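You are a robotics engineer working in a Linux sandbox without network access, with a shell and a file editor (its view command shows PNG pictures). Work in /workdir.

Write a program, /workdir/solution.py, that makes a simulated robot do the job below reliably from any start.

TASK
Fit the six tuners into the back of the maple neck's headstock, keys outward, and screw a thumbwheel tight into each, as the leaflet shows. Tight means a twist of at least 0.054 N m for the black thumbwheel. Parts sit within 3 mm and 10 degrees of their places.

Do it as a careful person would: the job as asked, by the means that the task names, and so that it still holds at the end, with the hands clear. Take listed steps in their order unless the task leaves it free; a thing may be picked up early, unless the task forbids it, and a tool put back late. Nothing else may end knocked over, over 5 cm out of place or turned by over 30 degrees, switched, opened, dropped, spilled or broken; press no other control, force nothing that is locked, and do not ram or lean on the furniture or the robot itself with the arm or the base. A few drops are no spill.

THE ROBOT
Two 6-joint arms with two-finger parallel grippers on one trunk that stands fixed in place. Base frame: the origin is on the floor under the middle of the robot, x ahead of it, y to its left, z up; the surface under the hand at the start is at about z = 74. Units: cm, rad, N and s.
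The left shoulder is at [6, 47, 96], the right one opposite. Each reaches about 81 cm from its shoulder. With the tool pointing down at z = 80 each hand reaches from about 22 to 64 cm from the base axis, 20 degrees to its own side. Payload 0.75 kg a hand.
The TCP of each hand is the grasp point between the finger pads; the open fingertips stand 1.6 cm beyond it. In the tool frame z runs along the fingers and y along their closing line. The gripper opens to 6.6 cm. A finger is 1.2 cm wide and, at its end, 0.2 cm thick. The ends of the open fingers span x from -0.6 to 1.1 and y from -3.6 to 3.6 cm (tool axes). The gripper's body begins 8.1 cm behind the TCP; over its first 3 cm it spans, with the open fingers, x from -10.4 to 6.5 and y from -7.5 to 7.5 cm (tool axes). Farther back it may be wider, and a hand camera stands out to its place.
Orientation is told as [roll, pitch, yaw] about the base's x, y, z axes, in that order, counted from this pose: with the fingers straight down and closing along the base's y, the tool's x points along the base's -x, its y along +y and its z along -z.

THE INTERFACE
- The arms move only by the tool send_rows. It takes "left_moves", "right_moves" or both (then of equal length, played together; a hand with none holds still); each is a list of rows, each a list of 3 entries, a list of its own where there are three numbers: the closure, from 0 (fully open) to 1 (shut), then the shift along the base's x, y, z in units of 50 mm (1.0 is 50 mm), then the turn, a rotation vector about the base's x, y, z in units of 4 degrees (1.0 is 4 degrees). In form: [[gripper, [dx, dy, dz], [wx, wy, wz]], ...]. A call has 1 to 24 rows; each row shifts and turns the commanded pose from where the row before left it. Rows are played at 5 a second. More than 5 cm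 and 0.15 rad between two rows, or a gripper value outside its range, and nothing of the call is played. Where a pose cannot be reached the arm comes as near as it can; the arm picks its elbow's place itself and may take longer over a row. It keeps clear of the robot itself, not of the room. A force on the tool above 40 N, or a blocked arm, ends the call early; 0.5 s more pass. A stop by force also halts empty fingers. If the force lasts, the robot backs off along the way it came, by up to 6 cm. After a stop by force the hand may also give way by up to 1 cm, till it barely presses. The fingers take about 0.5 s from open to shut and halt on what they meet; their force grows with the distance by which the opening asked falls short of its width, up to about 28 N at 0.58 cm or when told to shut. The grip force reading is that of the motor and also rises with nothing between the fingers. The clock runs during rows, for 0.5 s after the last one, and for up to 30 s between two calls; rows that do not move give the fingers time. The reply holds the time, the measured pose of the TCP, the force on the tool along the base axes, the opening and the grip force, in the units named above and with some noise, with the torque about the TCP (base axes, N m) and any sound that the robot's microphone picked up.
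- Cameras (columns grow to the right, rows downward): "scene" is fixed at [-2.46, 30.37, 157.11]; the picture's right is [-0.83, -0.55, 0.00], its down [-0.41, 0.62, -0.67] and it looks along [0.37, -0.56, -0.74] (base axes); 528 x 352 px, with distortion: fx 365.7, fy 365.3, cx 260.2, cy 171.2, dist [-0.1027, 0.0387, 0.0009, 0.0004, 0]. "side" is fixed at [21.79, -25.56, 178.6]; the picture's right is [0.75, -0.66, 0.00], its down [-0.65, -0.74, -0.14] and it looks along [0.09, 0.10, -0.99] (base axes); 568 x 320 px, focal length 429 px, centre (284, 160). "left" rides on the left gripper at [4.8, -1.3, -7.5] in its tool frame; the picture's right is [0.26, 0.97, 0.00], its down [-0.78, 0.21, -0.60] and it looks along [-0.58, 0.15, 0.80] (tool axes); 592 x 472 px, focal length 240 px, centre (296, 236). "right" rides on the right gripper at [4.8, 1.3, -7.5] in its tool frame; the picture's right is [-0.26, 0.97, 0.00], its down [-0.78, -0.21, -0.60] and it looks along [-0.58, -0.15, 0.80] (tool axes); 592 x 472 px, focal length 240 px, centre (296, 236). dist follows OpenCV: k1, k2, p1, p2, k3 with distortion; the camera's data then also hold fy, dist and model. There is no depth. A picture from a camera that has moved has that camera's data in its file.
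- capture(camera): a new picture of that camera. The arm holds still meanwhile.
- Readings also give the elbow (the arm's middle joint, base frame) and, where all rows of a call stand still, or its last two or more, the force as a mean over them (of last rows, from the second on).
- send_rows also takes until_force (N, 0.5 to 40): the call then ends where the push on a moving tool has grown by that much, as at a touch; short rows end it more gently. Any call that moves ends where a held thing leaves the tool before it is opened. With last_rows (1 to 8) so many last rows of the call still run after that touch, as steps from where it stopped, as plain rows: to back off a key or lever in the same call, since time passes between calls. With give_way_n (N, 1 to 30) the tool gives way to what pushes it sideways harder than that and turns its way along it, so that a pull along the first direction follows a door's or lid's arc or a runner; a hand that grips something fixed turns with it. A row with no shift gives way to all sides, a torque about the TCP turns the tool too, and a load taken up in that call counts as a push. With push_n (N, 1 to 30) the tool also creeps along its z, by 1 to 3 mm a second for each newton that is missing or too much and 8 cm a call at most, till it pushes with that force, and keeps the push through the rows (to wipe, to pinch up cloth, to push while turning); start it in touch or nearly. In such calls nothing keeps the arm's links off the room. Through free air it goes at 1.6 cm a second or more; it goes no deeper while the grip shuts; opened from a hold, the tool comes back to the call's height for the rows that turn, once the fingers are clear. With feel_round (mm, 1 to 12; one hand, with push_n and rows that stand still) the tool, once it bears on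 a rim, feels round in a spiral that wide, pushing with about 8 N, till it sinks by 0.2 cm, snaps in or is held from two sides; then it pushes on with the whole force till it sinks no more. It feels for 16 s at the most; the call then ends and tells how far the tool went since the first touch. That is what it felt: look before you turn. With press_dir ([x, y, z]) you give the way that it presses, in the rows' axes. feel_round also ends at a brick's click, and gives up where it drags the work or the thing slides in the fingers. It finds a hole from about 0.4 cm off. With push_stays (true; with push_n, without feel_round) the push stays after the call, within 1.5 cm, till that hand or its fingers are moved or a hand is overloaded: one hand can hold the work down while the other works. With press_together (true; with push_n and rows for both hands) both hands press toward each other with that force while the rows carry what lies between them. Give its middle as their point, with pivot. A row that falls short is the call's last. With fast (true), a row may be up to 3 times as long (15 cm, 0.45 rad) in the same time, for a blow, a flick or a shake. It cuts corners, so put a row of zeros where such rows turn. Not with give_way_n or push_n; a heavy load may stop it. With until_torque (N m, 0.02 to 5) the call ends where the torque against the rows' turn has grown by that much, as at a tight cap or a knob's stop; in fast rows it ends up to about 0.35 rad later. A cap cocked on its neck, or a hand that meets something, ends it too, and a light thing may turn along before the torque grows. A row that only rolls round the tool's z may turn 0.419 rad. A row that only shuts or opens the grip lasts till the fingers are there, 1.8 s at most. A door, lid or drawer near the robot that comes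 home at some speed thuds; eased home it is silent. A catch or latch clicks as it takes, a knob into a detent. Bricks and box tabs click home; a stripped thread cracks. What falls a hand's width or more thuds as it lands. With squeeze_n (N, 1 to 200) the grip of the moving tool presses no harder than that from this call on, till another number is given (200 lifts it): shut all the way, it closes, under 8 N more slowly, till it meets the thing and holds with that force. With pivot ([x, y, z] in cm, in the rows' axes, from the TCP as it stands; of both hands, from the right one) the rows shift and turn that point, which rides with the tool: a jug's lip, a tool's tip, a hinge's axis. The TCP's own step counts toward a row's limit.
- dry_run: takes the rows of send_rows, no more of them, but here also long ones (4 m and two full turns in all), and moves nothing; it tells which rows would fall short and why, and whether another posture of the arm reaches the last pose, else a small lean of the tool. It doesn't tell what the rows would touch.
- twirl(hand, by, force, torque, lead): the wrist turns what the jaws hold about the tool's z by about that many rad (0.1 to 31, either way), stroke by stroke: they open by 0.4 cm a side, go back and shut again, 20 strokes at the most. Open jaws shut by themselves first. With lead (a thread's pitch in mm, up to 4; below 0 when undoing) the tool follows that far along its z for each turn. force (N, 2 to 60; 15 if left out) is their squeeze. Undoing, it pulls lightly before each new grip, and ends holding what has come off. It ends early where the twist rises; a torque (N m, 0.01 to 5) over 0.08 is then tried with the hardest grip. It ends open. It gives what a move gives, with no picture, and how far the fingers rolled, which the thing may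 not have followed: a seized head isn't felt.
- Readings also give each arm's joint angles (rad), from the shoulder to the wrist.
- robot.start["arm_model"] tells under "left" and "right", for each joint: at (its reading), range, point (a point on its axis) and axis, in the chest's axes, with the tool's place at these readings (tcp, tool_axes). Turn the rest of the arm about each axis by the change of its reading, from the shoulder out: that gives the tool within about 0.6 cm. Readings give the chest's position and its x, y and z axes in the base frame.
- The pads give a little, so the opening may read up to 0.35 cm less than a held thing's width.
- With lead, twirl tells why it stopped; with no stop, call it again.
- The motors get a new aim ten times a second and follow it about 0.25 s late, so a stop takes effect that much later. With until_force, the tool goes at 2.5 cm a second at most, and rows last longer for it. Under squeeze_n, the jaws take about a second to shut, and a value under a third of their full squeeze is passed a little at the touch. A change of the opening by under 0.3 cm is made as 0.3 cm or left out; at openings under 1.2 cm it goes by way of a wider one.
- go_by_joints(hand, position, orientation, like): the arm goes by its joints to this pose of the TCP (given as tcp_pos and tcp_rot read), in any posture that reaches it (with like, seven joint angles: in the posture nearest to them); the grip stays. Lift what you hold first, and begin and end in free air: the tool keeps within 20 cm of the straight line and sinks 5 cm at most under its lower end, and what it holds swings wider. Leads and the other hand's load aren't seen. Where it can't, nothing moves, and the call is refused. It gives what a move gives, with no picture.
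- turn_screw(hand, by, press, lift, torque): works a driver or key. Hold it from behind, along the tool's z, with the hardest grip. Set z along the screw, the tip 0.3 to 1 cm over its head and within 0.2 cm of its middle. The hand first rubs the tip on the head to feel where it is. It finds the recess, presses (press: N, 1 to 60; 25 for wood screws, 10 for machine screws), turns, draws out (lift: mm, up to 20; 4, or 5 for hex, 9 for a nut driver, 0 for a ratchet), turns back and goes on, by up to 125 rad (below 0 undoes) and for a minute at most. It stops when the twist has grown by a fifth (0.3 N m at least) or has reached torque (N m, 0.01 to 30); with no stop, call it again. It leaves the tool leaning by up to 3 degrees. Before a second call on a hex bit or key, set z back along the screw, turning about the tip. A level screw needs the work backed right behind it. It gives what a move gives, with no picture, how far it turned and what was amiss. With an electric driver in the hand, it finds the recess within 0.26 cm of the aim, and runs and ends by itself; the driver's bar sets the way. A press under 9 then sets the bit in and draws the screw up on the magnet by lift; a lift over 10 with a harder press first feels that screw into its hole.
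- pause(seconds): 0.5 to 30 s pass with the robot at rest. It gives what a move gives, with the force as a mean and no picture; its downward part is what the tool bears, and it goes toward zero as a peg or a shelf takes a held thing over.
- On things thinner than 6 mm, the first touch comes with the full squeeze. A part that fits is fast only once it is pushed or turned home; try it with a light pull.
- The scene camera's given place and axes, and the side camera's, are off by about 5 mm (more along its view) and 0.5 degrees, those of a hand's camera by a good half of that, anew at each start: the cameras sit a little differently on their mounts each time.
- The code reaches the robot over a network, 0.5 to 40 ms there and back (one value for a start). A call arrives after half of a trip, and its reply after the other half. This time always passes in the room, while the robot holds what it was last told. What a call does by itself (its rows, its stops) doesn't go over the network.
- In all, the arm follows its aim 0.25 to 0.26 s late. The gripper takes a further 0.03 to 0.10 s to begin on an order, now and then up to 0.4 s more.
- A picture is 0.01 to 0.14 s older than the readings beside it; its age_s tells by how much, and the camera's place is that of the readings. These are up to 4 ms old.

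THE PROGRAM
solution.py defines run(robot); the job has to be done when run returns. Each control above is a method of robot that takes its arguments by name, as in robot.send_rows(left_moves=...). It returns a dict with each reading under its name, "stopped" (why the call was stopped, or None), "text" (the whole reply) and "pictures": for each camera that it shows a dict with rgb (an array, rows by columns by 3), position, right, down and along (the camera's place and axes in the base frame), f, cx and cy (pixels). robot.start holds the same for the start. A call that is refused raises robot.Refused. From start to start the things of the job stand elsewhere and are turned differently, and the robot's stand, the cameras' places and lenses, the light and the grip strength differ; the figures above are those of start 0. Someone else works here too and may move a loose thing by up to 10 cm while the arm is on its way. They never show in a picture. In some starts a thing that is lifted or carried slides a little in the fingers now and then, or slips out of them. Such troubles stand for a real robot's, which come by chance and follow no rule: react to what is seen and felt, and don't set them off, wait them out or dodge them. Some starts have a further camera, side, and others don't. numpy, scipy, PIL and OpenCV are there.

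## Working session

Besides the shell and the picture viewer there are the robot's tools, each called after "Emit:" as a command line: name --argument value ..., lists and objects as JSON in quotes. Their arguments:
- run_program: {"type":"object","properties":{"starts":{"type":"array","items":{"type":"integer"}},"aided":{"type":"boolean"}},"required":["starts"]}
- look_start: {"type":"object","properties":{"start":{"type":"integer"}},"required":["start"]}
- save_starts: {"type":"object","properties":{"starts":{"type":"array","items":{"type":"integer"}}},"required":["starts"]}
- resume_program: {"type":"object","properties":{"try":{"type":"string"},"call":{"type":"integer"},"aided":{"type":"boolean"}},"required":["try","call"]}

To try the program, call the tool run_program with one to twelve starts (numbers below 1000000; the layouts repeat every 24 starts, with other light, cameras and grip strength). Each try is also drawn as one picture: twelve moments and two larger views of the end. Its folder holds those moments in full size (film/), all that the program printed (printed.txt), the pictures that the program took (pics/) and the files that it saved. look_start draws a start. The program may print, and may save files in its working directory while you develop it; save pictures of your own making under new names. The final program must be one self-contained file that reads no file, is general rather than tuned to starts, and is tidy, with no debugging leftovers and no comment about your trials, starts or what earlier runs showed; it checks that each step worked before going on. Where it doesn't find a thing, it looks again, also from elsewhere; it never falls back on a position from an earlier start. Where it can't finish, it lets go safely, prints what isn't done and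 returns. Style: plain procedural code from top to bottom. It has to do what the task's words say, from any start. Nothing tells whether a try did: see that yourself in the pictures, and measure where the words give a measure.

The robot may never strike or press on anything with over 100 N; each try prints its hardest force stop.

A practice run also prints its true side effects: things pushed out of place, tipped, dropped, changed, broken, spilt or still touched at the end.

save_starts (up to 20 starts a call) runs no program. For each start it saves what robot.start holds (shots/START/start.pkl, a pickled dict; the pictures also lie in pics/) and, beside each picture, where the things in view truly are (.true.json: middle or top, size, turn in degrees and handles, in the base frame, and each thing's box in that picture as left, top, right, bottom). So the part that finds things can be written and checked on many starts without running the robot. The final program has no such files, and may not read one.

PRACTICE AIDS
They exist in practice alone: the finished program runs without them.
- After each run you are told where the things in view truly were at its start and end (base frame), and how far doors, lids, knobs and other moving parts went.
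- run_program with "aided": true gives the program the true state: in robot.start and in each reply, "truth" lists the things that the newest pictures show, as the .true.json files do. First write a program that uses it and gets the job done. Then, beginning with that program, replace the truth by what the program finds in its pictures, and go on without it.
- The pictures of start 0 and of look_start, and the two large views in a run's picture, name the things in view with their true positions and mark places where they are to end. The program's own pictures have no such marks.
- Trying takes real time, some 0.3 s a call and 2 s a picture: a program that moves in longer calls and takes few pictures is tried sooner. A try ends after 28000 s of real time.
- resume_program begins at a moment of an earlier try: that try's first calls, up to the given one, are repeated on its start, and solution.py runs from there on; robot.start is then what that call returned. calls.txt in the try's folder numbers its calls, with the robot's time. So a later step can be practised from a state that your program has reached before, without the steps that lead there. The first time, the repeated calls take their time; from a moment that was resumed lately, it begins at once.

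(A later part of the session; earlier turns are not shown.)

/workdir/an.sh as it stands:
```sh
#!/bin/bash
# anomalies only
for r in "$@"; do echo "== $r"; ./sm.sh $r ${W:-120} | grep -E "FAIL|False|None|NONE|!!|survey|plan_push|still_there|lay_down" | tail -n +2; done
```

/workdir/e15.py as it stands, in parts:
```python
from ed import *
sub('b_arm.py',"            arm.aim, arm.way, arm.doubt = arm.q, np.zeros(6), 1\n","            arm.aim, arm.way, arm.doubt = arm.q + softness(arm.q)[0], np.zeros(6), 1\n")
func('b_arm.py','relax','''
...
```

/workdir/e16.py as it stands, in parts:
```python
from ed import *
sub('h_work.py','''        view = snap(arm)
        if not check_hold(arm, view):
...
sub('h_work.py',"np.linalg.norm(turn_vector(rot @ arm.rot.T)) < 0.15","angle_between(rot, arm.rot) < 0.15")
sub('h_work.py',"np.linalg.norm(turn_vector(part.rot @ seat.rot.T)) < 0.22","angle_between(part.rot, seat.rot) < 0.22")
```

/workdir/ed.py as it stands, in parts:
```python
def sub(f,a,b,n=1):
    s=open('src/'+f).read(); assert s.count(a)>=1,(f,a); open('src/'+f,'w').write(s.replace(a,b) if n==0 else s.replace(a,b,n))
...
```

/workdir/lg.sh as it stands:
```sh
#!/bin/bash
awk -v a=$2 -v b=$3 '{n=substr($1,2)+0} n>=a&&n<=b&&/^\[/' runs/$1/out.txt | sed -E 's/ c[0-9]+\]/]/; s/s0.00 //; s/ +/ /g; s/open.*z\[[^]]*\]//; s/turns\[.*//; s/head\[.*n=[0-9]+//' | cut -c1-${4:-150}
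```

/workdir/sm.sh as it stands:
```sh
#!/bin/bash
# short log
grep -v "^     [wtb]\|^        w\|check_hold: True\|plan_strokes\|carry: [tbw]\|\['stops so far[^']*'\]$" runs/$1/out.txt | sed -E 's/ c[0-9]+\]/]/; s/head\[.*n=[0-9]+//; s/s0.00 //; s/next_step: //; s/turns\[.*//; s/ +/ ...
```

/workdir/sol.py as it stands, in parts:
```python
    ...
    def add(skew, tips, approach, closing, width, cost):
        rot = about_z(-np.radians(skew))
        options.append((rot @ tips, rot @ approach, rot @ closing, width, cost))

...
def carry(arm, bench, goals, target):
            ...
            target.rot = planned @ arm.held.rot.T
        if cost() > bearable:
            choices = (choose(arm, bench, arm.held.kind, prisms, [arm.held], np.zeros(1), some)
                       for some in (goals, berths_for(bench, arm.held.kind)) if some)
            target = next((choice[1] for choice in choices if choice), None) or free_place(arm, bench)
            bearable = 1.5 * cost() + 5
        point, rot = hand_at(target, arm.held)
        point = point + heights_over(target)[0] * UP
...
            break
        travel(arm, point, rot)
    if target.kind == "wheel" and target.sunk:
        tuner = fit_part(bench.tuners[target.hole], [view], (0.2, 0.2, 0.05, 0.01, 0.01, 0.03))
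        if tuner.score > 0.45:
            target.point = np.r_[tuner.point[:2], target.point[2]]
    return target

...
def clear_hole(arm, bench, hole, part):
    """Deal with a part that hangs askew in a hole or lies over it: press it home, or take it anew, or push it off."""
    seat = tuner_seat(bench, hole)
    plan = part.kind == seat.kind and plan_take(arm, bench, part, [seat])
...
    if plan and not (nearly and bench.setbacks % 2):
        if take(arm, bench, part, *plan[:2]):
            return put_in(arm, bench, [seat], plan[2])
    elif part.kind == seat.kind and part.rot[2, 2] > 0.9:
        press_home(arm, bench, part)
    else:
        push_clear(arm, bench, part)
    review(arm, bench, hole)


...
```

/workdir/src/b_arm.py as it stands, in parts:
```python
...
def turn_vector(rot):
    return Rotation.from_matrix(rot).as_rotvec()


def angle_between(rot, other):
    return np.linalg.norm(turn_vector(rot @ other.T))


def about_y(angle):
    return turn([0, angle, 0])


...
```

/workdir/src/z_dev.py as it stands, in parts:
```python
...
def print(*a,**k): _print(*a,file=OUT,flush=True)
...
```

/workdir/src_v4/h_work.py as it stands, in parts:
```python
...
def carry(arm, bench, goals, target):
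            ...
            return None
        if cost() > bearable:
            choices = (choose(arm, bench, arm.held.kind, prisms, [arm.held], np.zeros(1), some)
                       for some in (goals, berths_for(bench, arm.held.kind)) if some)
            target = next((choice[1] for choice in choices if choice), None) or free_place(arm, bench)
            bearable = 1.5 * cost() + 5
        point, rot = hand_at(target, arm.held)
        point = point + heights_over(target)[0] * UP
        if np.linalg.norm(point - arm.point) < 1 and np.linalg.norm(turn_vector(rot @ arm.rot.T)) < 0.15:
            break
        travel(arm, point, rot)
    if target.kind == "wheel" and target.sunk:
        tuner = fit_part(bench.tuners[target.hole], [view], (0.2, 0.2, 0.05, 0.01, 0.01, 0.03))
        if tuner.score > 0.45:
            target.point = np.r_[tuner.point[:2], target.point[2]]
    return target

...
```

Emit:
run_program --starts '[122,127,120,121,123,129,133,136,139,142]' --aided true

```text
start 122: the program crashed; ended at 250 s after 145 calls; force stops 0; side effects: neck tuner0 is still touched; picture: runs/037_start122/film.png
truly, at the start (base frame, cm): treble side tuner middle [37.0, -1.8, 75.3], turned 97.0 degrees; treble side tuner middle [54.9, 0.3, 76.6], turned -80.0 degrees; treble side tuner middle [55.9, -5.1, 76.6], turned -80.0 degrees; bass side tuner middle [46.7, 4.5, 76.6], turned -80.0 degrees; bass side tuner middle [47.7, -0.9, 76.6], turned -80.0 degrees; bass side tuner middle [47.1, -15.2, 75.3], turned 164.0 degrees; black thumbwheel middle [41.7, -11.6, 74.8], turned 92.0 degrees; black thumbwheel middle [54.4, -40.1, 74.8], turned -78.0 degrees; black thumbwheel middle [54.5, -20.4, 74.8], turned -138.0 degrees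; black thumbwheel middle [57.2, -13.0, 74.8], turned 64.0 degrees; black thumbwheel middle [39.4, -37.4, 74.8], turned 108.0 degrees; black thumbwheel middle [55.8, -28.2, 74.8], turned -82.0 degrees; tuner block middle [51.3, -0.5, 75.6], turned -80.0 degrees; red tape gun middle [55.6, 19.4, 76.9], turned 2.0 degrees; thumbwheel block middle [48.3, -27.0, 74.8], turned -90.0 degrees; brown carton right bottom flap middle [44.8, 39.0, 74.4], turned to -0.0 degrees (shut 90.0, open 0.0)
truly, at the end (base frame, cm): treble side tuner middle [36.8, -1.9, 76.6], turned 88.0 degrees; treble side tuner middle [68.4, -0.6, 78.0], turned -94.0 degrees; treble side tuner middle [68.4, -4.6, 78.0], turned -93.0 degrees; bass side tuner middle [46.7, 4.5, 76.6], turned -80.0 degrees; bass side tuner middle [47.7, -1.0, 76.6], turned -80.0 degrees; bass side tuner middle [47.1, -15.2, 75.3], turned 164.0 degrees; black thumbwheel middle [41.7, -11.6, 74.8], turned 92.0 degrees; black thumbwheel middle [54.4, -40.1, 74.8], turned -78.0 degrees; black thumbwheel middle [54.5, -20.4, 74.8], turned -138.0 degrees; black thumbwheel middle [57.2, -13.0, 74.8], turned 64.0 degrees; black thumbwheel middle [39.4, -37.4, 74.8], turned 108.0 degrees; black thumbwheel middle [55.8, -28.2, 74.8], turned -82.0 degrees; tuner block middle [51.3, -0.5, 75.6], turned -80.0 degrees; thumbwheel block middle [48.3, -27.0, 74.8], turned -90.0 degrees; red tape gun middle [55.6, 19.4, 76.9], turned 2.0 degrees; maple guitar neck middle [64.3, -29.3, 77.6], turned -90.0 degrees
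truly, parts that move: brown carton right bottom flap turns from 90 (shut) to 0 (open) degrees: -0 at the start, -0 to -0 on the way, -0 at the end; brown carton back bottom flap turns from 90 (shut) to 0 (open) degrees: 0 at the start, 0 to 0 on the way, 0 at the end; brown carton right wall turns from 90 (shut) to 0 (open) degrees: 2 at the start, 2 to 2 on the way, 2 at the end
Traceback (most recent call last):
  File "solution.py", line 1784, in run
    work(arm,bench)
    ~~~~^^^^^^^^^^^
  File "solution.py", line 1660, in work
    next_step(arm, bench)
    ~~~~~~~~~^^^^^^^^^^^^
  File "solution.py", line 1739, in g
    t=time.process_time();r=f(*a,**k);TAG[0]=old
                            ~^^^^^^^^
  File "solution.py", line 1650, in next_step
    bring(arm, bench, hole)
    ~~~~~^^^^^^^^^^^^^^^^^^
  File "solution.py", line 1529, in bring
    put_in(arm, bench, goals, plan[2])
    ~~~~~~^^^^^^^^^^^^^^^^^^^^^^^^^^^^
  File "solution.py", line 1487, in put_in
    over = carry(arm, bench, goals, target)
  File "solution.py", line 1739, in g
    t=time.process_time();r=f(*a,**k);TAG[0]=old
                            ~^^^^^^^^
  File "solution.py", line 1396, in carry
    if not target.sunk and angle_between(hand_at(target, arm.held)[1], planned) < 0.2:
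                           ^^^^^^^^^^^^^
NameError: name 'angle_between' is not defined

start 127: the program crashed; ended at 503 s after 288 calls; force stops 0; side effects: neck tuner3 is still touched; picture: runs/037_start127/film.png
truly, at the start (base frame, cm): treble side tuner middle [52.3, -0.4, 76.6], turned -85.0 degrees; treble side tuner middle [52.8, -5.9, 76.6], turned -85.0 degrees; treble side tuner middle [53.2, -11.4, 76.6], turned -85.0 degrees; bass side tuner middle [47.0, 7.6, 75.3], turned -51.0 degrees; bass side tuner middle [45.5, -6.5, 76.6], turned -85.0 degrees; bass side tuner middle [45.9, -12.0, 76.6], turned -85.0 degrees; black thumbwheel middle [39.1, -24.0, 74.8], turned 156.0 degrees; black thumbwheel middle [39.1, -7.2, 74.8], turned 77.0 degrees; black thumbwheel middle [49.9, -39.1, 74.8], turned -148.0 degrees; black thumbwheel middle [57.1, -25.5, 74.8], turned 150.0 degrees; black thumbwheel middle [51.6, -33.9, 75.5], turned 13.0 degrees; black thumbwheel middle [55.9, -18.6, 74.8], turned 17.0 degrees; tuner block middle [49.1, -6.4, 75.6], turned -85.0 degrees; thumbwheel block middle [48.3, -27.0, 74.8], turned -90.0 degrees; red tape gun middle [55.7, 19.4, 76.9], turned 2.0 degrees; maple guitar neck middle [64.3, -29.2, 77.6], turned -90.0 degrees
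truly, at the end (base frame, cm): treble side tuner middle [68.4, -4.7, 78.0], turned -91.0 degrees; treble side tuner middle [68.4, -8.7, 78.0], turned -93.0 degrees; treble side tuner middle [68.4, -0.7, 78.0], turned -93.0 degrees; bass side tuner middle [46.9, 7.7, 76.1], turned -83.0 degrees; bass side tuner middle [60.1, -4.7, 78.0], turned -88.0 degrees; bass side tuner middle [60.1, -0.7, 78.0], turned -89.0 degrees; black thumbwheel middle [39.1, -24.0, 74.8], turned 156.0 degrees; black thumbwheel middle [39.1, -7.2, 74.8], turned 77.0 degrees; black thumbwheel middle [49.9, -39.1, 74.8], turned -148.0 degrees; black thumbwheel middle [57.1, -25.5, 74.8], turned 150.0 degrees; black thumbwheel middle [51.6, -33.9, 75.5], turned 13.0 degrees; black thumbwheel middle [55.9, -18.6, 74.8], turned 17.0 degrees; tuner block middle [49.0, -6.5, 75.6], turned -86.0 degrees; red tape gun middle [55.7, 19.4, 76.9], turned 2.0 degrees; thumbwheel block middle [48.3, -27.0, 74.8], turned -90.0 degrees; brown carton right bottom flap middle [44.8, 39.0, 74.4], turned to -0.0 degrees (shut 90.0, open 0.0)
truly, parts that move: brown carton right bottom flap turns from 90 (shut) to 0 (open) degrees: -0 at the start, -0 to -0 on the way, -0 at the end; brown carton back bottom flap turns from 90 (shut) to 0 (open) degrees: 0 at the start, 0 to 0 on the way, 0 at the end; brown carton right wall turns from 90 (shut) to 0 (open) degrees: 2 at the start, 2 to 2 on the way, 2 at the end
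Traceback (most recent call last):
  File "solution.py", line 1784, in run
    work(arm,bench)
    ~~~~^^^^^^^^^^^
  File "solution.py", line 1660, in work
    next_step(arm, bench)
    ~~~~~~~~~^^^^^^^^^^^^
  File "solution.py", line 1739, in g
    t=time.process_time();r=f(*a,**k);TAG[0]=old
                            ~^^^^^^^^
  File "solution.py", line 1650, in next_step
    bring(arm, bench, hole)
    ~~~~~^^^^^^^^^^^^^^^^^^
  File "solution.py", line 1529, in bring
    put_in(arm, bench, goals, plan[2])
    ~~~~~~^^^^^^^^^^^^^^^^^^^^^^^^^^^^
  File "solution.py", line 1487, in put_in
    over = carry(arm, bench, goals, target)
  File "solution.py", line 1739, in g
    t=time.process_time();r=f(*a,**k);TAG[0]=old
                            ~^^^^^^^^
  File "solution.py", line 1396, in carry
    if not target.sunk and angle_between(hand_at(target, arm.held)[1], planned) < 0.2:
                           ^^^^^^^^^^^^^
NameError: name 'angle_between' is not defined

start 120: the program crashed; ended at 245 s after 141 calls; force stops 0; side effects: neck tuner0 is still touched; picture: runs/037_start120/film.png
truly, at the start (base frame, cm): treble side tuner middle [31.5, 7.7, 75.3], turned -34.0 degrees; treble side tuner middle [40.5, -5.5, 76.6], turned -90.0 degrees; treble side tuner middle [40.5, -11.0, 76.6], turned -90.0 degrees; bass side tuner middle [41.5, 7.4, 75.3], turned -157.0 degrees; bass side tuner middle [33.1, -5.5, 76.6], turned -90.0 degrees; bass side tuner middle [33.1, -11.0, 76.6], turned -90.0 degrees; black thumbwheel middle [29.0, -15.8, 74.8], turned -2.0 degrees; black thumbwheel middle [46.5, -18.2, 74.8], turned -6.0 degrees; black thumbwheel middle [29.2, -19.9, 74.8], turned 170.0 degrees; black thumbwheel middle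 [29.7, -25.0, 74.8], turned -121.0 degrees; black thumbwheel middle [46.2, -30.8, 74.8], turned 15.0 degrees; black thumbwheel middle [34.4, -41.0, 74.8], turned 170.0 degrees; tuner block middle [36.8, -5.8, 75.6], turned -90.0 degrees; thumbwheel block middle [38.3, -27.0, 74.8], turned -90.0 degrees; red tape gun middle [45.7, 19.4, 76.9], turned 2.0 degrees; maple guitar neck middle [54.3, -29.2, 77.6], turned -90.0 degrees
truly, at the end (base frame, cm): treble side tuner middle [31.5, 7.8, 77.0], turned -35.0 degrees; treble side tuner middle [58.3, -4.5, 78.0], turned -93.0 degrees; treble side tuner middle [58.4, -0.5, 78.0], turned -92.0 degrees; bass side tuner middle [41.5, 7.4, 75.3], turned -157.0 degrees; bass side tuner middle [33.1, -5.5, 76.6], turned -90.0 degrees; bass side tuner middle [33.1, -11.0, 76.6], turned -90.0 degrees; black thumbwheel middle [29.0, -15.8, 74.8], turned -2.0 degrees; black thumbwheel middle [46.5, -18.2, 74.8], turned -6.0 degrees; black thumbwheel middle [29.2, -19.9, 74.8], turned 170.0 degrees; black thumbwheel middle [29.7, -25.0, 74.8], turned -121.0 degrees; black thumbwheel middle [46.2, -30.8, 74.8], turned 15.0 degrees; black thumbwheel middle [34.4, -41.0, 74.8], turned 170.0 degrees; tuner block middle [36.7, -5.8, 75.6], turned -90.0 degrees; red tape gun middle [45.7, 19.4, 76.9], turned 2.0 degrees; brown carton right bottom flap middle [34.8, 39.0, 74.4], turned to -0.0 degrees (shut 90.0, open 0.0); brown carton right wall middle [43.3, 39.0, 74.4], turned to 2.0 degrees (shut 90.0, open 0.0)
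truly, parts that move: brown carton right bottom flap turns from 90 (shut) to 0 (open) degrees: -0 at the start, -0 to -0 on the way, -0 at the end; brown carton back bottom flap turns from 90 (shut) to 0 (open) degrees: 0 at the start, 0 to 0 on the way, 0 at the end; brown carton right wall turns from 90 (shut) to 0 (open) degrees: 2 at the start, 2 to 2 on the way, 2 at the end
Traceback (most recent call last):
  File "solution.py", line 1784, in run
    work(arm,bench)
    ~~~~^^^^^^^^^^^
  File "solution.py", line 1660, in work
    next_step(arm, bench)
    ~~~~~~~~~^^^^^^^^^^^^
  File "solution.py", line 1739, in g
    t=time.process_time();r=f(*a,**k);TAG[0]=old
                            ~^^^^^^^^
  File "solution.py", line 1650, in next_step
    bring(arm, bench, hole)
    ~~~~~^^^^^^^^^^^^^^^^^^
  File "solution.py", line 1529, in bring
    put_in(arm, bench, goals, plan[2])
    ~~~~~~^^^^^^^^^^^^^^^^^^^^^^^^^^^^
  File "solution.py", line 1487, in put_in
    over = carry(arm, bench, goals, target)
  File "solution.py", line 1739, in g
    t=time.process_time();r=f(*a,**k);TAG[0]=old
                            ~^^^^^^^^
  File "solution.py", line 1396, in carry
    if not target.sunk and angle_between(hand_at(target, arm.held)[1], planned) < 0.2:
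                           ^^^^^^^^^^^^^
NameError: name 'angle_between' is not defined

start 121: the program crashed; ended at 950 s after 514 calls; force stops 0; side effects: neck wheel3 is still touched; picture: runs/037_start121/film.png
truly, at the start (base frame, cm): treble side tuner middle [41.5, 3.9, 76.6], turned -83.0 degrees; treble side tuner middle [42.2, -1.5, 76.6], turned -83.0 degrees; treble side tuner middle [42.8, -7.0, 76.6], turned -83.0 degrees; bass side tuner middle [34.2, 3.1, 76.6], turned -83.0 degrees; bass side tuner middle [34.9, -2.4, 76.6], turned -83.0 degrees; bass side tuner middle [35.5, -7.8, 76.6], turned -83.0 degrees; black thumbwheel middle [28.1, -25.0, 74.8], turned 85.0 degrees; black thumbwheel middle [46.0, -22.6, 74.8], turned 74.0 degrees; black thumbwheel middle [40.6, -18.7, 74.8], turned 134.0 degrees; black thumbwheel middle [39.2, -39.5, 74.8], turned -108.0 degrees; black thumbwheel middle [39.5, -44.3, 74.8], turned 42.0 degrees; black thumbwheel middle [46.9, -34.7, 74.8], turned -142.0 degrees; tuner block middle [38.5, -2.1, 75.6], turned -83.0 degrees; red tape gun middle [45.7, 19.4, 76.9], turned 2.0 degrees; thumbwheel block middle [38.3, -27.0, 74.8], turned -90.0 degrees; maple guitar neck middle [54.3, -29.2, 77.6], turned -90.0 degrees
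truly, at the end (base frame, cm): treble side tuner middle [58.5, -0.4, 78.0], turned -94.0 degrees; treble side tuner middle [58.5, -4.3, 78.0], turned -90.0 degrees; treble side tuner middle [58.5, -8.3, 78.0], turned -90.0 degrees; bass side tuner middle [50.2, -8.3, 78.0], turned -91.0 degrees; bass side tuner middle [50.2, -4.4, 78.0], turned -89.0 degrees; bass side tuner middle [50.2, -0.2, 78.0], turned -92.0 degrees; black thumbwheel middle [28.1, -25.0, 74.8], turned 85.0 degrees; black thumbwheel middle [57.0, 4.5, 75.2], turned 18.0 degrees; black thumbwheel middle [40.6, -18.7, 74.8], turned 134.0 degrees; black thumbwheel middle [30.4, -14.1, 76.1], turned -124.0 degrees; black thumbwheel middle [39.5, -44.3, 74.8], turned 42.0 degrees; black thumbwheel middle [57.0, -0.7, 80.0], turned -59.0 degrees; tuner block middle [38.5, -2.2, 75.6], turned -83.0 degrees; thumbwheel block middle [38.3, -27.0, 74.8], turned -90.0 degrees; maple guitar neck middle [54.3, -29.0, 77.6], turned -90.0 degrees; brown carton right bottom flap middle [34.8, 39.0, 74.4], turned to -0.0 degrees (shut 90.0, open 0.0)
truly, parts that move: brown carton right bottom flap turns from 90 (shut) to 0 (open) degrees: -0 at the start, -0 to -0 on the way, -0 at the end; brown carton back bottom flap turns from 90 (shut) to 0 (open) degrees: 0 at the start, 0 to 0 on the way, 0 at the end; brown carton right wall turns from 90 (shut) to 0 (open) degrees: 2 at the start, 2 to 2 on the way, 2 at the end
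Traceback (most recent call last):
  File "solution.py", line 1784, in run
    work(arm,bench)
    ~~~~^^^^^^^^^^^
  File "solution.py", line 1660, in work
    next_step(arm, bench)
    ~~~~~~~~~^^^^^^^^^^^^
  File "solution.py", line 1739, in g
    t=time.process_time();r=f(*a,**k);TAG[0]=old
                            ~^^^^^^^^
  File "solution.py", line 1650, in next_step
    bring(arm, bench, hole)
    ~~~~~^^^^^^^^^^^^^^^^^^
  File "solution.py", line 1529, in bring
    put_in(arm, bench, goals, plan[2])
    ~~~~~~^^^^^^^^^^^^^^^^^^^^^^^^^^^^
  File "solution.py", line 1487, in put_in
    over = carry(arm, bench, goals, target)
  File "solution.py", line 1739, in g
    t=time.process_time();r=f(*a,**k);TAG[0]=old
                            ~^^^^^^^^
  File "solution.py", line 1396, in carry
    if not target.sunk and angle_between(hand_at(target, arm.held)[1], planned) < 0.2:
                           ^^^^^^^^^^^^^
NameError: name 'angle_between' is not defined

start 123: the program ran to its end; ended at 2596 s after 1324 calls; force stops 0; side effects: none; picture: runs/037_start123/film.png
truly, at the start (base frame, cm): treble side tuner middle [39.3, 2.8, 76.6], turned -95.0 degrees; treble side tuner middle [38.7, -2.7, 76.6], turned -95.0 degrees; treble side tuner middle [38.2, -8.2, 76.6], turned -95.0 degrees; bass side tuner middle [31.9, 3.5, 76.6], turned -95.0 degrees; bass side tuner middle [31.4, -2.0, 76.6], turned -95.0 degrees; bass side tuner middle [30.9, -7.5, 76.6], turned -95.0 degrees; black thumbwheel middle [29.3, -21.4, 74.8], turned 71.0 degrees; black thumbwheel middle [39.4, -37.8, 74.8], turned -60.0 degrees; black thumbwheel middle [30.3, -16.9, 74.8], turned -54.0 degrees; black thumbwheel middle [47.0, -15.1, 74.8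], turned 176.0 degrees; black thumbwheel middle [47.1, -28.5, 74.8], turned -32.0 degrees; black thumbwheel middle [28.7, -28.7, 74.8], turned -87.0 degrees; maple guitar neck middle [54.3, -29.2, 77.6], turned -90.0 degrees; thumbwheel block middle [38.3, -27.0, 74.8], turned -90.0 degrees; tuner block middle [35.1, -2.5, 75.6], turned -95.0 degrees; red tape gun middle [45.7, 19.4, 76.9], turned 2.0 degrees
truly, at the end (base frame, cm): treble side tuner middle [58.6, 0.4, 78.0], turned -94.0 degrees; treble side tuner middle [58.6, -3.6, 78.0], turned -93.0 degrees; treble side tuner middle [58.6, -7.5, 78.0], turned -91.0 degrees; bass side tuner middle [50.3, 0.6, 78.0], turned -94.0 degrees; bass side tuner middle [50.2, -7.4, 78.0], turned -94.0 degrees; bass side tuner middle [50.2, -3.4, 78.0], turned -94.0 degrees; black thumbwheel middle [51.7, 0.1, 80.0], turned -25.0 degrees; black thumbwheel middle [51.7, -3.9, 80.0], turned -97.0 degrees; black thumbwheel middle [57.1, -8.0, 80.0], turned 14.0 degrees; black thumbwheel middle [57.1, 0.1, 80.0], turned -130.0 degrees; black thumbwheel middle [57.1, -4.0, 80.0], turned 45.0 degrees; black thumbwheel middle [51.7, -7.9, 80.0], turned -43.0 degrees; maple guitar neck middle [54.3, -28.2, 77.6], turned -90.0 degrees; thumbwheel block middle [38.3, -27.0, 74.8], turned -90.0 degrees; brown carton right bottom flap middle [34.8, 39.0, 74.4], turned to -0.0 degrees (shut 90.0, open 0.0); brown carton back bottom flap middle [34.4, 42.5, 75.1], turned to 0.0 degrees (shut 90.0, open 0.0)
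truly, parts that move: brown carton right bottom flap turns from 90 (shut) to 0 (open) degrees: -0 at the start, -0 to -0 on the way, -0 at the end; brown carton back bottom flap turns from 90 (shut) to 0 (open) degrees: 0 at the start, 0 to 0 on the way, 0 at the end
END MARK 333333 turns[4.  3.8 3.8 4.  3.9 3.9] 2596.4

start 129: the program crashed; ended at 537 s after 307 calls; force stops 0; side effects: neck wheel5 is still touched; picture: runs/037_start129/film.png
truly, at the start (base frame, cm): treble side tuner middle [41.1, 0.3, 76.6], turned -91.0 degrees; treble side tuner middle [41.0, -5.2, 76.6], turned -91.0 degrees; treble side tuner middle [41.0, -10.7, 76.6], turned -91.0 degrees; bass side tuner middle [33.7, 0.3, 76.6], turned -91.0 degrees; bass side tuner middle [33.7, -5.2, 76.6], turned -91.0 degrees; bass side tuner middle [33.6, -10.7, 76.6], turned -91.0 degrees; black thumbwheel middle [46.5, -18.6, 74.8], turned -58.0 degrees; black thumbwheel middle [42.4, -17.8, 74.8], turned 161.0 degrees; black thumbwheel middle [37.9, -37.3, 74.8], turned -131.0 degrees; black thumbwheel middle [46.2, -24.5, 74.8], turned 177.0 degrees; black thumbwheel middle [46.9, -29.3, 74.8], turned 4.0 degrees; black thumbwheel middle [45.8, -38.4, 74.8], turned 147.0 degrees; tuner block middle [37.4, -5.4, 75.6], turned -91.0 degrees; red tape gun middle [45.6, 19.4, 76.9], turned 2.0 degrees; thumbwheel block middle [38.3, -27.0, 74.8], turned -90.0 degrees; maple guitar neck middle [54.3, -29.2, 77.6], turned -90.0 degrees
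truly, at the end (base frame, cm): treble side tuner middle [58.5, -0.5, 78.0], turned -88.0 degrees; treble side tuner middle [58.4, -8.6, 78.0], turned -91.0 degrees; treble side tuner middle [58.4, -4.5, 78.0], turned -89.0 degrees; bass side tuner middle [50.1, -4.6, 78.0], turned -89.0 degrees; bass side tuner middle [50.1, -8.5, 78.0], turned -91.0 degrees; bass side tuner middle [50.1, -0.6, 78.0], turned -89.0 degrees; black thumbwheel middle [46.5, -18.6, 74.8], turned -58.0 degrees; black thumbwheel middle [42.4, -17.8, 74.8], turned 161.0 degrees; black thumbwheel middle [37.9, -37.3, 74.8], turned -131.0 degrees; black thumbwheel middle [46.2, -24.5, 74.8], turned 177.0 degrees; black thumbwheel middle [46.9, -29.3, 74.8], turned 4.0 degrees; black thumbwheel middle [33.5, -43.5, 76.2], turned 85.0 degrees; thumbwheel block middle [38.3, -27.0, 74.8], turned -90.0 degrees; maple guitar neck middle [54.2, -29.2, 77.6], turned -90.0 degrees; brown carton right bottom flap middle [34.8, 39.0, 74.4], turned to -0.0 degrees (shut 90.0, open 0.0); brown carton back bottom flap middle [34.4, 42.5, 75.1], turned to 0.0 degrees (shut 90.0, open 0.0)
truly, parts that move: brown carton right bottom flap turns from 90 (shut) to 0 (open) degrees: -0 at the start, -0 to -0 on the way, -0 at the end; brown carton back bottom flap turns from 90 (shut) to 0 (open) degrees: 0 at the start, 0 to 0 on the way, 0 at the end
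Traceback (most recent call last):
  File "solution.py", line 1784, in run
    work(arm,bench)
    ~~~~^^^^^^^^^^^
  File "solution.py", line 1660, in work
    next_step(arm, bench)
    ~~~~~~~~~^^^^^^^^^^^^
  File "solution.py", line 1739, in g
    t=time.process_time();r=f(*a,**k);TAG[0]=old
                            ~^^^^^^^^
  File "solution.py", line 1650, in next_step
    bring(arm, bench, hole)
    ~~~~~^^^^^^^^^^^^^^^^^^
  File "solution.py", line 1529, in bring
    put_in(arm, bench, goals, plan[2])
    ~~~~~~^^^^^^^^^^^^^^^^^^^^^^^^^^^^
  File "solution.py", line 1487, in put_in
    over = carry(arm, bench, goals, target)
  File "solution.py", line 1739, in g
    t=time.process_time();r=f(*a,**k);TAG[0]=old
                            ~^^^^^^^^
  File "solution.py", line 1396, in carry
    if not target.sunk and angle_between(hand_at(target, arm.held)[1], planned) < 0.2:
                           ^^^^^^^^^^^^^
NameError: name 'angle_between' is not defined

start 133: the program ran to its end; ended at 2631 s after 1288 calls; force stops 0; side effects: none; picture: runs/037_start133/film.png
truly, at the start (base frame, cm): treble side tuner middle [44.5, 4.1, 76.6], turned -96.0 degrees; treble side tuner middle [43.9, -1.4, 76.6], turned -96.0 degrees; treble side tuner middle [43.3, -6.9, 76.6], turned -96.0 degrees; bass side tuner middle [37.2, 4.9, 76.6], turned -96.0 degrees; bass side tuner middle [36.6, -0.6, 76.6], turned -96.0 degrees; bass side tuner middle [36.0, -6.1, 76.6], turned -96.0 degrees; black thumbwheel middle [46.3, -24.8, 74.8], turned 157.0 degrees; black thumbwheel middle [41.0, -49.0, 74.8], turned 150.0 degrees; black thumbwheel middle [30.5, -44.6, 74.8], turned 21.0 degrees; black thumbwheel middle [30.5, -14.4, 74.8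], turned 82.0 degrees; black thumbwheel middle [46.2, -29.9, 74.8], turned 152.0 degrees; black thumbwheel middle [28.5, -33.1, 74.8], turned 7.0 degrees; tuner block middle [40.2, -1.2, 75.6], turned -96.0 degrees; red tape gun middle [45.7, 19.4, 76.9], turned 2.0 degrees; thumbwheel block middle [38.3, -27.0, 74.8], turned -90.0 degrees; maple guitar neck middle [54.3, -29.2, 77.6], turned -90.0 degrees
truly, at the end (base frame, cm): treble side tuner middle [58.5, -3.5, 78.0], turned -93.0 degrees; treble side tuner middle [58.6, 0.5, 78.0], turned -94.0 degrees; treble side tuner middle [58.5, -7.5, 78.0], turned -94.0 degrees; bass side tuner middle [50.2, -3.3, 78.0], turned -94.0 degrees; bass side tuner middle [50.2, 0.7, 78.0], turned -92.0 degrees; bass side tuner middle [50.2, -7.3, 78.0], turned -94.0 degrees; black thumbwheel middle [57.1, 0.2, 80.0], turned -141.0 degrees; black thumbwheel middle [51.7, 0.2, 80.0], turned -101.0 degrees; black thumbwheel middle [51.6, -7.8, 80.0], turned -2.0 degrees; black thumbwheel middle [57.1, -3.8, 80.0], turned 151.0 degrees; black thumbwheel middle [57.0, -7.8, 80.0], turned -133.0 degrees; black thumbwheel middle [51.7, -3.8, 80.0], turned -59.0 degrees; maple guitar neck middle [54.3, -28.1, 77.6], turned -90.0 degrees; thumbwheel block middle [38.3, -27.0, 74.8], turned -90.0 degrees; brown carton right bottom flap middle [34.8, 39.0, 74.4], turned to -0.0 degrees (shut 90.0, open 0.0); brown carton back bottom flap middle [34.4, 42.5, 75.1], turned to 0.0 degrees (shut 90.0, open 0.0)
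truly, parts that move: brown carton right bottom flap turns from 90 (shut) to 0 (open) degrees: -0 at the start, -0 to -0 on the way, -0 at the end; brown carton back bottom flap turns from 90 (shut) to 0 (open) degrees: 0 at the start, 0 to 0 on the way, 0 at the end; brown carton right wall turns from 90 (shut) to 0 (open) degrees: 2 at the start, 2 to 2 on the way, 2 at the end
END MARK 333333 turns[3.9 3.8 3.7 4.  3.9 4. ] 2631.1

start 136: the program ran to its end; ended at 2566 s after 1326 calls; force stops 2, the hardest at 40 N; side effects: none; picture: runs/037_start136/film.png
truly, at the start (base frame, cm): treble side tuner middle [41.6, 3.0, 76.6], turned -69.0 degrees; treble side tuner middle [43.6, -2.1, 76.6], turned -69.0 degrees; treble side tuner middle [45.5, -7.2, 76.6], turned -69.0 degrees; bass side tuner middle [34.7, 0.3, 76.6], turned -69.0 degrees; bass side tuner middle [36.7, -4.8, 76.6], turned -69.0 degrees; bass side tuner middle [38.7, -9.9, 76.6], turned -69.0 degrees; black thumbwheel middle [29.3, -26.8, 74.8], turned -71.0 degrees; black thumbwheel middle [33.1, -17.1, 74.8], turned 41.0 degrees; black thumbwheel middle [45.1, -23.3, 74.8], turned 152.0 degrees; black thumbwheel middle [45.5, -34.7, 74.8], turned -112.0 degrees; black thumbwheel middle [45.3, -45.4, 74.8], turned -42.0 degrees; black thumbwheel middle [46.0, -27.2, 74.8], turned 174.0 degrees; tuner block middle [40.2, -3.6, 75.6], turned -69.0 degrees; maple guitar neck middle [54.3, -29.2, 77.6], turned -90.0 degrees; thumbwheel block middle [38.3, -27.0, 74.8], turned -90.0 degrees; red tape gun middle [45.7, 19.4, 76.9], turned 2.0 degrees
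truly, at the end (base frame, cm): treble side tuner middle [58.6, 0.2, 78.0], turned -94.0 degrees; treble side tuner middle [58.6, -7.8, 78.0], turned -94.0 degrees; treble side tuner middle [58.6, -3.8, 78.0], turned -94.0 degrees; bass side tuner middle [50.3, 0.3, 78.0], turned -94.0 degrees; bass side tuner middle [50.2, -7.6, 78.0], turned -95.0 degrees; bass side tuner middle [50.2, -3.6, 78.0], turned -94.0 degrees; black thumbwheel middle [51.7, -8.2, 80.0], turned -62.0 degrees; black thumbwheel middle [51.7, -4.2, 80.0], turned 56.0 degrees; black thumbwheel middle [57.1, -4.2, 80.0], turned -153.0 degrees; black thumbwheel middle [51.7, -0.2, 80.0], turned -46.0 degrees; black thumbwheel middle [57.1, -0.2, 80.0], turned 94.0 degrees; black thumbwheel middle [57.1, -8.2, 80.0], turned -142.0 degrees; maple guitar neck middle [54.3, -28.4, 77.6], turned -90.0 degrees; thumbwheel block middle [38.3, -27.0, 74.8], turned -90.0 degrees; brown carton right bottom flap middle [34.8, 39.0, 74.4], turned to -0.0 degrees (shut 90.0, open 0.0); brown carton back bottom flap middle [34.4, 42.5, 75.1], turned to 0.0 degrees (shut 90.0, open 0.0)
truly, parts that move: brown carton right bottom flap turns from 90 (shut) to 0 (open) degrees: -0 at the start, -0 to -0 on the way, -0 at the end; brown carton back bottom flap turns from 90 (shut) to 0 (open) degrees: 0 at the start, 0 to 0 on the way, 0 at the end
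END MARK 333333 turns[3.8 3.8 3.8 4.  3.9 3.7] 2566.1

start 139: the program ran to its end; ended at 2590 s after 1283 calls; force stops 0; side effects: none; picture: runs/037_start139/film.png
truly, at the start (base frame, cm): treble side tuner middle [42.5, 0.0, 76.6], turned -88.0 degrees; treble side tuner middle [42.7, -5.5, 76.6], turned -88.0 degrees; treble side tuner middle [42.9, -11.0, 76.6], turned -88.0 degrees; bass side tuner middle [35.2, -0.2, 76.6], turned -88.0 degrees; bass side tuner middle [35.3, -5.7, 76.6], turned -88.0 degrees; bass side tuner middle [35.5, -11.2, 76.6], turned -88.0 degrees; black thumbwheel middle [30.6, -29.2, 74.8], turned 130.0 degrees; black thumbwheel middle [32.7, -49.2, 74.8], turned 9.0 degrees; black thumbwheel middle [34.3, -19.4, 74.8], turned 49.0 degrees; black thumbwheel middle [47.2, -26.2, 74.8], turned 173.0 degrees; black thumbwheel middle [27.5, -38.0, 74.8], turned 161.0 degrees; black thumbwheel middle [46.2, -32.8, 74.8], turned 77.0 degrees; tuner block middle [39.0, -5.8, 75.6], turned -88.0 degrees; red tape gun middle [45.7, 14.4, 76.9], turned 2.0 degrees; maple guitar neck middle [54.3, -34.2, 77.6], turned -90.0 degrees; thumbwheel block middle [38.3, -32.0, 74.8], turned -90.0 degrees
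truly, at the end (base frame, cm): treble side tuner middle [58.5, -4.8, 78.0], turned -94.0 degrees; treble side tuner middle [58.5, -8.8, 78.0], turned -94.0 degrees; treble side tuner middle [58.5, -12.8, 78.0], turned -94.0 degrees; bass side tuner middle [50.1, -8.7, 78.0], turned -94.0 degrees; bass side tuner middle [50.1, -4.7, 78.0], turned -94.0 degrees; bass side tuner middle [50.1, -12.7, 78.0], turned -94.0 degrees; black thumbwheel middle [51.6, -5.2, 80.0], turned -176.0 degrees; black thumbwheel middle [51.6, -9.2, 80.0], turned 23.0 degrees; black thumbwheel middle [57.0, -13.2, 80.0], turned 34.0 degrees; black thumbwheel middle [57.0, -5.2, 80.0], turned -159.0 degrees; black thumbwheel middle [51.6, -13.2, 80.0], turned -163.0 degrees; black thumbwheel middle [57.0, -9.2, 80.0], turned 125.0 degrees; maple guitar neck middle [54.3, -33.4, 77.6], turned -90.0 degrees; thumbwheel block middle [38.3, -32.0, 74.8], turned -90.0 degrees; brown carton back bottom flap middle [34.4, 37.5, 75.1], turned to 0.0 degrees (shut 90.0, open 0.0); brown carton right bottom flap middle [34.8, 34.0, 74.4], turned to -0.0 degrees (shut 90.0, open 0.0)
truly, parts that move: brown carton back bottom flap turns from 90 (shut) to 0 (open) degrees: 0 at the start, 0 to 0 on the way, 0 at the end; brown carton right bottom flap turns from 90 (shut) to 0 (open) degrees: -0 at the start, -0 to -0 on the way, -0 at the end; brown carton right wall turns from 90 (shut) to 0 (open) degrees: 2 at the start, 2 to 2 on the way, 2 at the end
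END MARK 333333 turns[4.  3.9 3.8 4.  4.  3.8] 2590.3

start 142: the program ran to its end; ended at 2490 s after 1250 calls; force stops 0; side effects: none; picture: runs/037_start142/film.png
truly, at the start (base frame, cm): treble side tuner middle [40.2, 3.5, 76.6], turned -102.0 degrees; treble side tuner middle [39.1, -1.9, 76.6], turned -102.0 degrees; treble side tuner middle [37.9, -7.2, 76.6], turned -102.0 degrees; bass side tuner middle [33.0, 5.1, 76.6], turned -102.0 degrees; bass side tuner middle [31.9, -0.3, 76.6], turned -102.0 degrees; bass side tuner middle [30.7, -5.7, 76.6], turned -102.0 degrees; black thumbwheel middle [30.0, -31.0, 74.8], turned 178.0 degrees; black thumbwheel middle [30.1, -35.0, 74.8], turned 159.0 degrees; black thumbwheel middle [41.4, -48.1, 74.8], turned 12.0 degrees; black thumbwheel middle [46.0, -36.9, 74.8], turned -41.0 degrees; black thumbwheel middle [46.8, -46.7, 74.8], turned -110.0 degrees; black thumbwheel middle [28.2, -22.7, 74.8], turned -44.0 degrees; thumbwheel block middle [38.3, -27.0, 74.8], turned -90.0 degrees; tuner block middle [35.4, -1.3, 75.6], turned -102.0 degrees; maple guitar neck middle [54.3, -29.2, 77.6], turned -90.0 degrees; red tape gun middle [45.7, 19.4, 76.9], turned 2.0 degrees
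truly, at the end (base frame, cm): treble side tuner middle [58.6, -3.9, 78.0], turned -94.0 degrees; treble side tuner middle [58.6, 0.2, 78.0], turned -94.0 degrees; treble side tuner middle [58.6, -7.8, 78.0], turned -93.0 degrees; bass side tuner middle [50.2, -3.6, 78.0], turned -94.0 degrees; bass side tuner middle [50.3, 0.3, 78.0], turned -94.0 degrees; bass side tuner middle [50.2, -7.6, 78.0], turned -94.0 degrees; black thumbwheel middle [51.7, -4.2, 80.0], turned 82.0 degrees; black thumbwheel middle [51.7, -8.2, 80.0], turned -75.0 degrees; black thumbwheel middle [57.1, -8.2, 80.0], turned 139.0 degrees; black thumbwheel middle [57.1, -0.2, 80.0], turned 76.0 degrees; black thumbwheel middle [57.1, -4.2, 80.0], turned -5.0 degrees; black thumbwheel middle [51.7, -0.2, 80.0], turned -131.0 degrees; maple guitar neck middle [54.3, -28.4, 77.6], turned -90.0 degrees; thumbwheel block middle [38.3, -27.0, 74.8], turned -90.0 degrees; brown carton right bottom flap middle [34.8, 39.0, 74.4], turned to -0.0 degrees (shut 90.0, open 0.0); brown carton back bottom flap middle [34.4, 42.5, 75.1], turned to 0.0 degrees (shut 90.0, open 0.0)
truly, parts that move: brown carton right bottom flap turns from 90 (shut) to 0 (open) degrees: -0 at the start, -0 to -0 on the way, -0 at the end; brown carton back bottom flap turns from 90 (shut) to 0 (open) degrees: 0 at the start, 0 to 0 on the way, 0 at the end
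END MARK 333333 turns[3.8 3.8 3.8 4.  3.9 3.9] 2489.6
```

```bash
cd /workdir; grep -n "angle_between" src/*.py; cat > e17.py <<'E'
from ed import *
sub('b_arm.py','def about_y(','''def angle_between(rot, other):
    return np.linalg.norm(turn_vector(rot @ other.T))


def about_y(''')
sub('h_work.py',"np.linalg.norm(turn_vector(rot @ arm.rot.T)) < 0.15","angle_between(rot, arm.rot) < 0.15")
sub('h_work.py',"np.linalg.norm(turn_vector(part.rot @ seat.rot.T)) < 0.22","angle_between(part.rot, seat.rot) < 0.22")
E
grep -q "def angle_between" src/b_arm.py || python3 e17.py
cat > names.py <<'E'
# names.py file: undefined global names, unused definitions, long lines
import sys,dis,builtins,runpy,types,re
src=open(sys.argv[1]).read();g=runpy.run_path(sys.argv[1]);bad=set()
def walk(c):
    for i in dis.get_instructions(c):
        if i.opname=='LOAD_GLOBAL' and i.argval not in g and not hasattr(builtins,i.argval): bad.add((c.co_name,i.argval))
    for k in c.co_consts:
        if isinstance(k,types.CodeType): walk(k)
walk(compile(src,'s','exec'))
print('undefined',bad,'| unused',[n for n in g if not n.startswith('_') and len(re.findall(r'\b'+n+r'\b',src))<2])
E
./b.sh x3; python3 names.py sol.py; grep -n "angle_between" src/*.py
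```

```text
src/h_work.py:102:        if not target.sunk and angle_between(hand_at(target, arm.held)[1], planned) < 0.2:
undefined set() | unused ['run']
src/b_arm.py:13:def angle_between(rot, other):
src/h_work.py:102:        if not target.sunk and angle_between(hand_at(target, arm.held)[1], planned) < 0.2:
src/h_work.py:111:        if np.linalg.norm(point - arm.point) < 1 and angle_between(rot, arm.rot) < 0.15:
src/h_work.py:254:    nearly = part.kind == seat.kind and angle_between(part.rot, seat.rot) < 0.22
```

```bash
cd /workdir; ./an.sh $(ls runs | grep ^037); ./lg.sh 037_start121 265 440 170 | grep -v "plan_strokes"
```

```text
== 037_start120
== 037_start121
   [287 517s] insert: False off[0.21 0.12 0.34] w[57.13 -0.63 80.64] y-130 t1 |true[-0.23 0.14 0.26] y34 t1
   [299 530s] insert: False off[-0.02 0.12 0.47] w[56.94 -0.61 80.77] y-130 t1 |true[-0.34 0.12 0.23] y32 t9
   [304 535s] insert: False off[ 0.16 -0.14 0.3 ] w[57.12 -0.85 80.6 ] y-130 t1 |true[-0.32 0.27 0.3 ] y32 t7
   [343 595s] insert: False off[0.19 0.1 0.31] w[57.14 -0.64 80.61] y-130 t1 |true[-0.04 0.16 0.19] y-52 t5
   [503 934s] insert: False off[0.1 0.14 0.34] w[57.06 -4.43 80.64] y-130 t1 |true[-0.26 0.15 0.26] y-133 t2
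   [508 939s] insert: False off[-0.04 0.08 0.35] w[56.96 -4.47 80.65] y-130 t1 |true[-0.26 0.19 0.25] y-133 t3
== 037_start122
== 037_start123
   [294 529s] insert: False off[0.3 0.2 0.68] w[57.46 -0.32 80.98] y-130 t1 |true[-0.09 0.08 0.12] y-126 t4
   [1018 2000s] stroke: FAILED
   [1098 2174s] stroke: FAILED
== 037_start127
   [272 478s] move_to: FAILED off[0.1 0.23 0.53]
   [273 480s] take: False w0.5 h23 l32 s-10 open1.76  => 111011
== 037_start129
   [289 515s] insert: False off[0.28 0.22 0.6 ] w[57.54 -0.89 80.9 ] y-140 t1 |true[ 0.07 -0.23 -0. ] y118 t1
   [296 523s] insert: False off[0.1 0.1 0.56] w[57.35 -0.98 80.86] y-140 t1 |true[ 0.16 -0.25 0.04] y118 t5
   [302 529s] insert: False off[0.08 0.01 0.57] w[57.37 -1.05 80.87] y-140 t1 |true[ 0.14 -0.38 0.03] y118 t9
== 037_start133
   [301 533s] insert: False off[-0.15 -0.07 0.53] w[56.69 -0.7 80.83] y-140 t0 |true[-0.01 -0.06 0.07] y-136 t7
   [385 707s] stroke: FAILED
   [860 1744s] stroke: FAILED
== 037_start136
   !! 81 press_down 132.3 ['the right tool went since the first touch: [-0.14, -0.01, 0.16]', 'stopped in row 10 (right han
   !! 83 press_down 142.0 ['the right tool went since the first touch: [-0.05, -0.06, -0.02]', 'stopped in row 10 (right ha
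   [114 189s] move_to: FAILED off[0.12 0.18 1.23]
   [114 189s] insert: False off[0.13 0.19 2.48] t[57.09 -4.95 81.08] y-90 t1 |true[0.01 0.11 0.1 ] y-89 t0
   [668 1248s] insert: False off[0.36 0.31 0.52] w[57.2 -8.39 80.82] y-140 t1 |true[0.06 0.05 0.08] y-140 t9
   [723 1349s] stroke: FAILED
   [1142 2220s] insert: False off[0.54 0.22 0.48] w[52.14 -8.14 80.78] y-160 t1 |true[ 0.02 -0. 0.12] y-58 t14
== 037_start139
   [579 1157s] insert: False off[0.4 0.31 0.49] w[ 57.54 -12.8 80.79] y-140 t1 |true[-0.05 0.16 0.11] y38 t5
   [1023 2049s] move_to: FAILED off[0.5 0.41 1.04]
   [1024 2051s] stroke: FAILED
   [1067 2143s] stroke: FAILED
   [1126 2250s] insert: False off[0.43 0.35 0.47] w[ 52.17 -12.54 80.77] y-170 t1 |true[0.03 0.11 0.13] y-158 t1
== 037_start142
   [367 688s] stroke: FAILED
   [772 1522s] insert: False off[0.11 0.04 0.35] w[51.39 -0.04 80.65] y-140 t0 |true[0.03 0.09 0.05] y-126 t3
[265 482s] review: 3  b*[51.58 -8.73 78.69] y-91 t1 s0.87 |true[-0.05 0.01 -0.09] y-90 t0
[265 482s] next_step: MARK 111111 
[271 493s] inspect: w[ 46.03 -22.44 74.79] y-1 t1 s0.95 |true[-0.03 0.05 0.01] y74 t0 n=6
[279 506s] take: True w1.8 h88 l34 s-1 open1.79 w[ 46.18 -22.62 76.12] y-91 t2 |true[-0.08 0.03 0.08] y74 t0
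[280 506s] check_hold: True  w[ 46.25 -22.68 76.02] y-91 t1 |true[-0.15 0.09 0.18] y74 t1
[282 511s] check_hold: True  w[57.07 -0.93 81.74] y-130 t1 |true[-0.17 0.15 0.16] y34 t1
[282 511s] carry: w*[56.93 -0.75 80.3 ] y-130 t0 hole2 h50 l34 s-0
[287 517s] insert: False off[0.21 0.12 0.34] w[57.13 -0.63 80.64] y-130 t1 |true[-0.23 0.14 0.26] y34 t1
[289 519s] check_hold: True  w[57.06 -0.8 81.46] y-129 t2 |true[-0.27 0.21 0.24] y34 t2
[289 519s] carry: w*[56.96 -0.72 80.3 ] y-130 t0 hole2 h51 l34 s0
[299 530s] insert: False off[-0.02 0.12 0.47] w[56.94 -0.61 80.77] y-130 t1 |true[-0.34 0.12 0.23] y32 t9
[301 531s] check_hold: True  w[56.9 -0.78 81.31] y-129 t2 |true[-0.3 0.2 0.29] y33 t10
[301 531s] carry: w*[56.96 -0.72 80.3 ] y-130 t0 hole2 h50 l32 s0
[304 535s] insert: False off[ 0.16 -0.14 0.3 ] w[57.12 -0.85 80.6 ] y-130 t1 |true[-0.32 0.27 0.3 ] y32 t7
[306 537s] check_hold: True  w[57.07 -1. 81.3 ] y-130 t1 |true[-0.37 0.31 0.3 ] y32 t8
[306 537s] carry: w*[56.97 -0.7 80.3 ] y-130 t0 hole2 h50 l34 s0
[310 542s] insert: True off[0.01 0.27 0.19] w[56.98 -0.43 80.49] y-130 t1 |true[-0.39 0.25 0.31] y32 t8
[319 554s] review: 2  t*[56.96 -0.77 78.62] y-86 t0 s0.74 |true[ 0.11 0.09 -0.03] y-87 t0
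[319 554s] next_step: MARK 111111 
[325 566s] inspect: w[ 46.96 -34.53 74.79] y-1 t2 s0.93 |true[-0.06 0.04 0.01] y-142 t0 n=5
[337 585s] take: True w1.8 h-41 l33 s0 open1.79 w[ 46.89 -34.52 76.02] y138 t2 |true[0.01 0.03 0.08] y-142 t1
[338 585s] check_hold: True  w[ 46.87 -34.53 76.01] y138 t1 |true[0.02 0.04 0.09] y-142 t1
[341 592s] check_hold: True  w[57.1 -0.79 81.47] y-130 t2 |true[-0.11 0.21 0.13] y-51 t1
[341 592s] carry: w*[56.95 -0.74 80.3 ] y-130 t0 hole2 h50 l34 s0
[343 595s] insert: False off[0.19 0.1 0.31] w[57.14 -0.64 80.61] y-130 t1 |true[-0.04 0.16 0.19] y-52 t5
[345 597s] check_hold: True  w[57.14 -0.81 81.28] y-130 t0 |true[-0.14 0.22 0.22] y-52 t5
[345 597s] carry: w*[56.96 -0.72 80.3 ] y-130 t0 hole2 h50 l32 s0
[350 603s] insert: True off[ 0.17 -0.17 -0.16] w[57.13 -0.89 80.14] y-130 t0 |true[-0.13 0.2 0.16] y-53 t2
[359 614s] review: 2  t*[56.95 -0.72 78.57] y-88 t2 s0.62 |true[ 0.1 0.08 -0.02] y-89 t0
[359 614s] next_step: MARK 112111 
[434 791s] review: 2  t*[57.01 -0.63 78.61] y-92 t1 s0.62 |true[ 0.11 0.08 -0.04] y-92 t0
[434 791s] next_step: MARK 112111 
```

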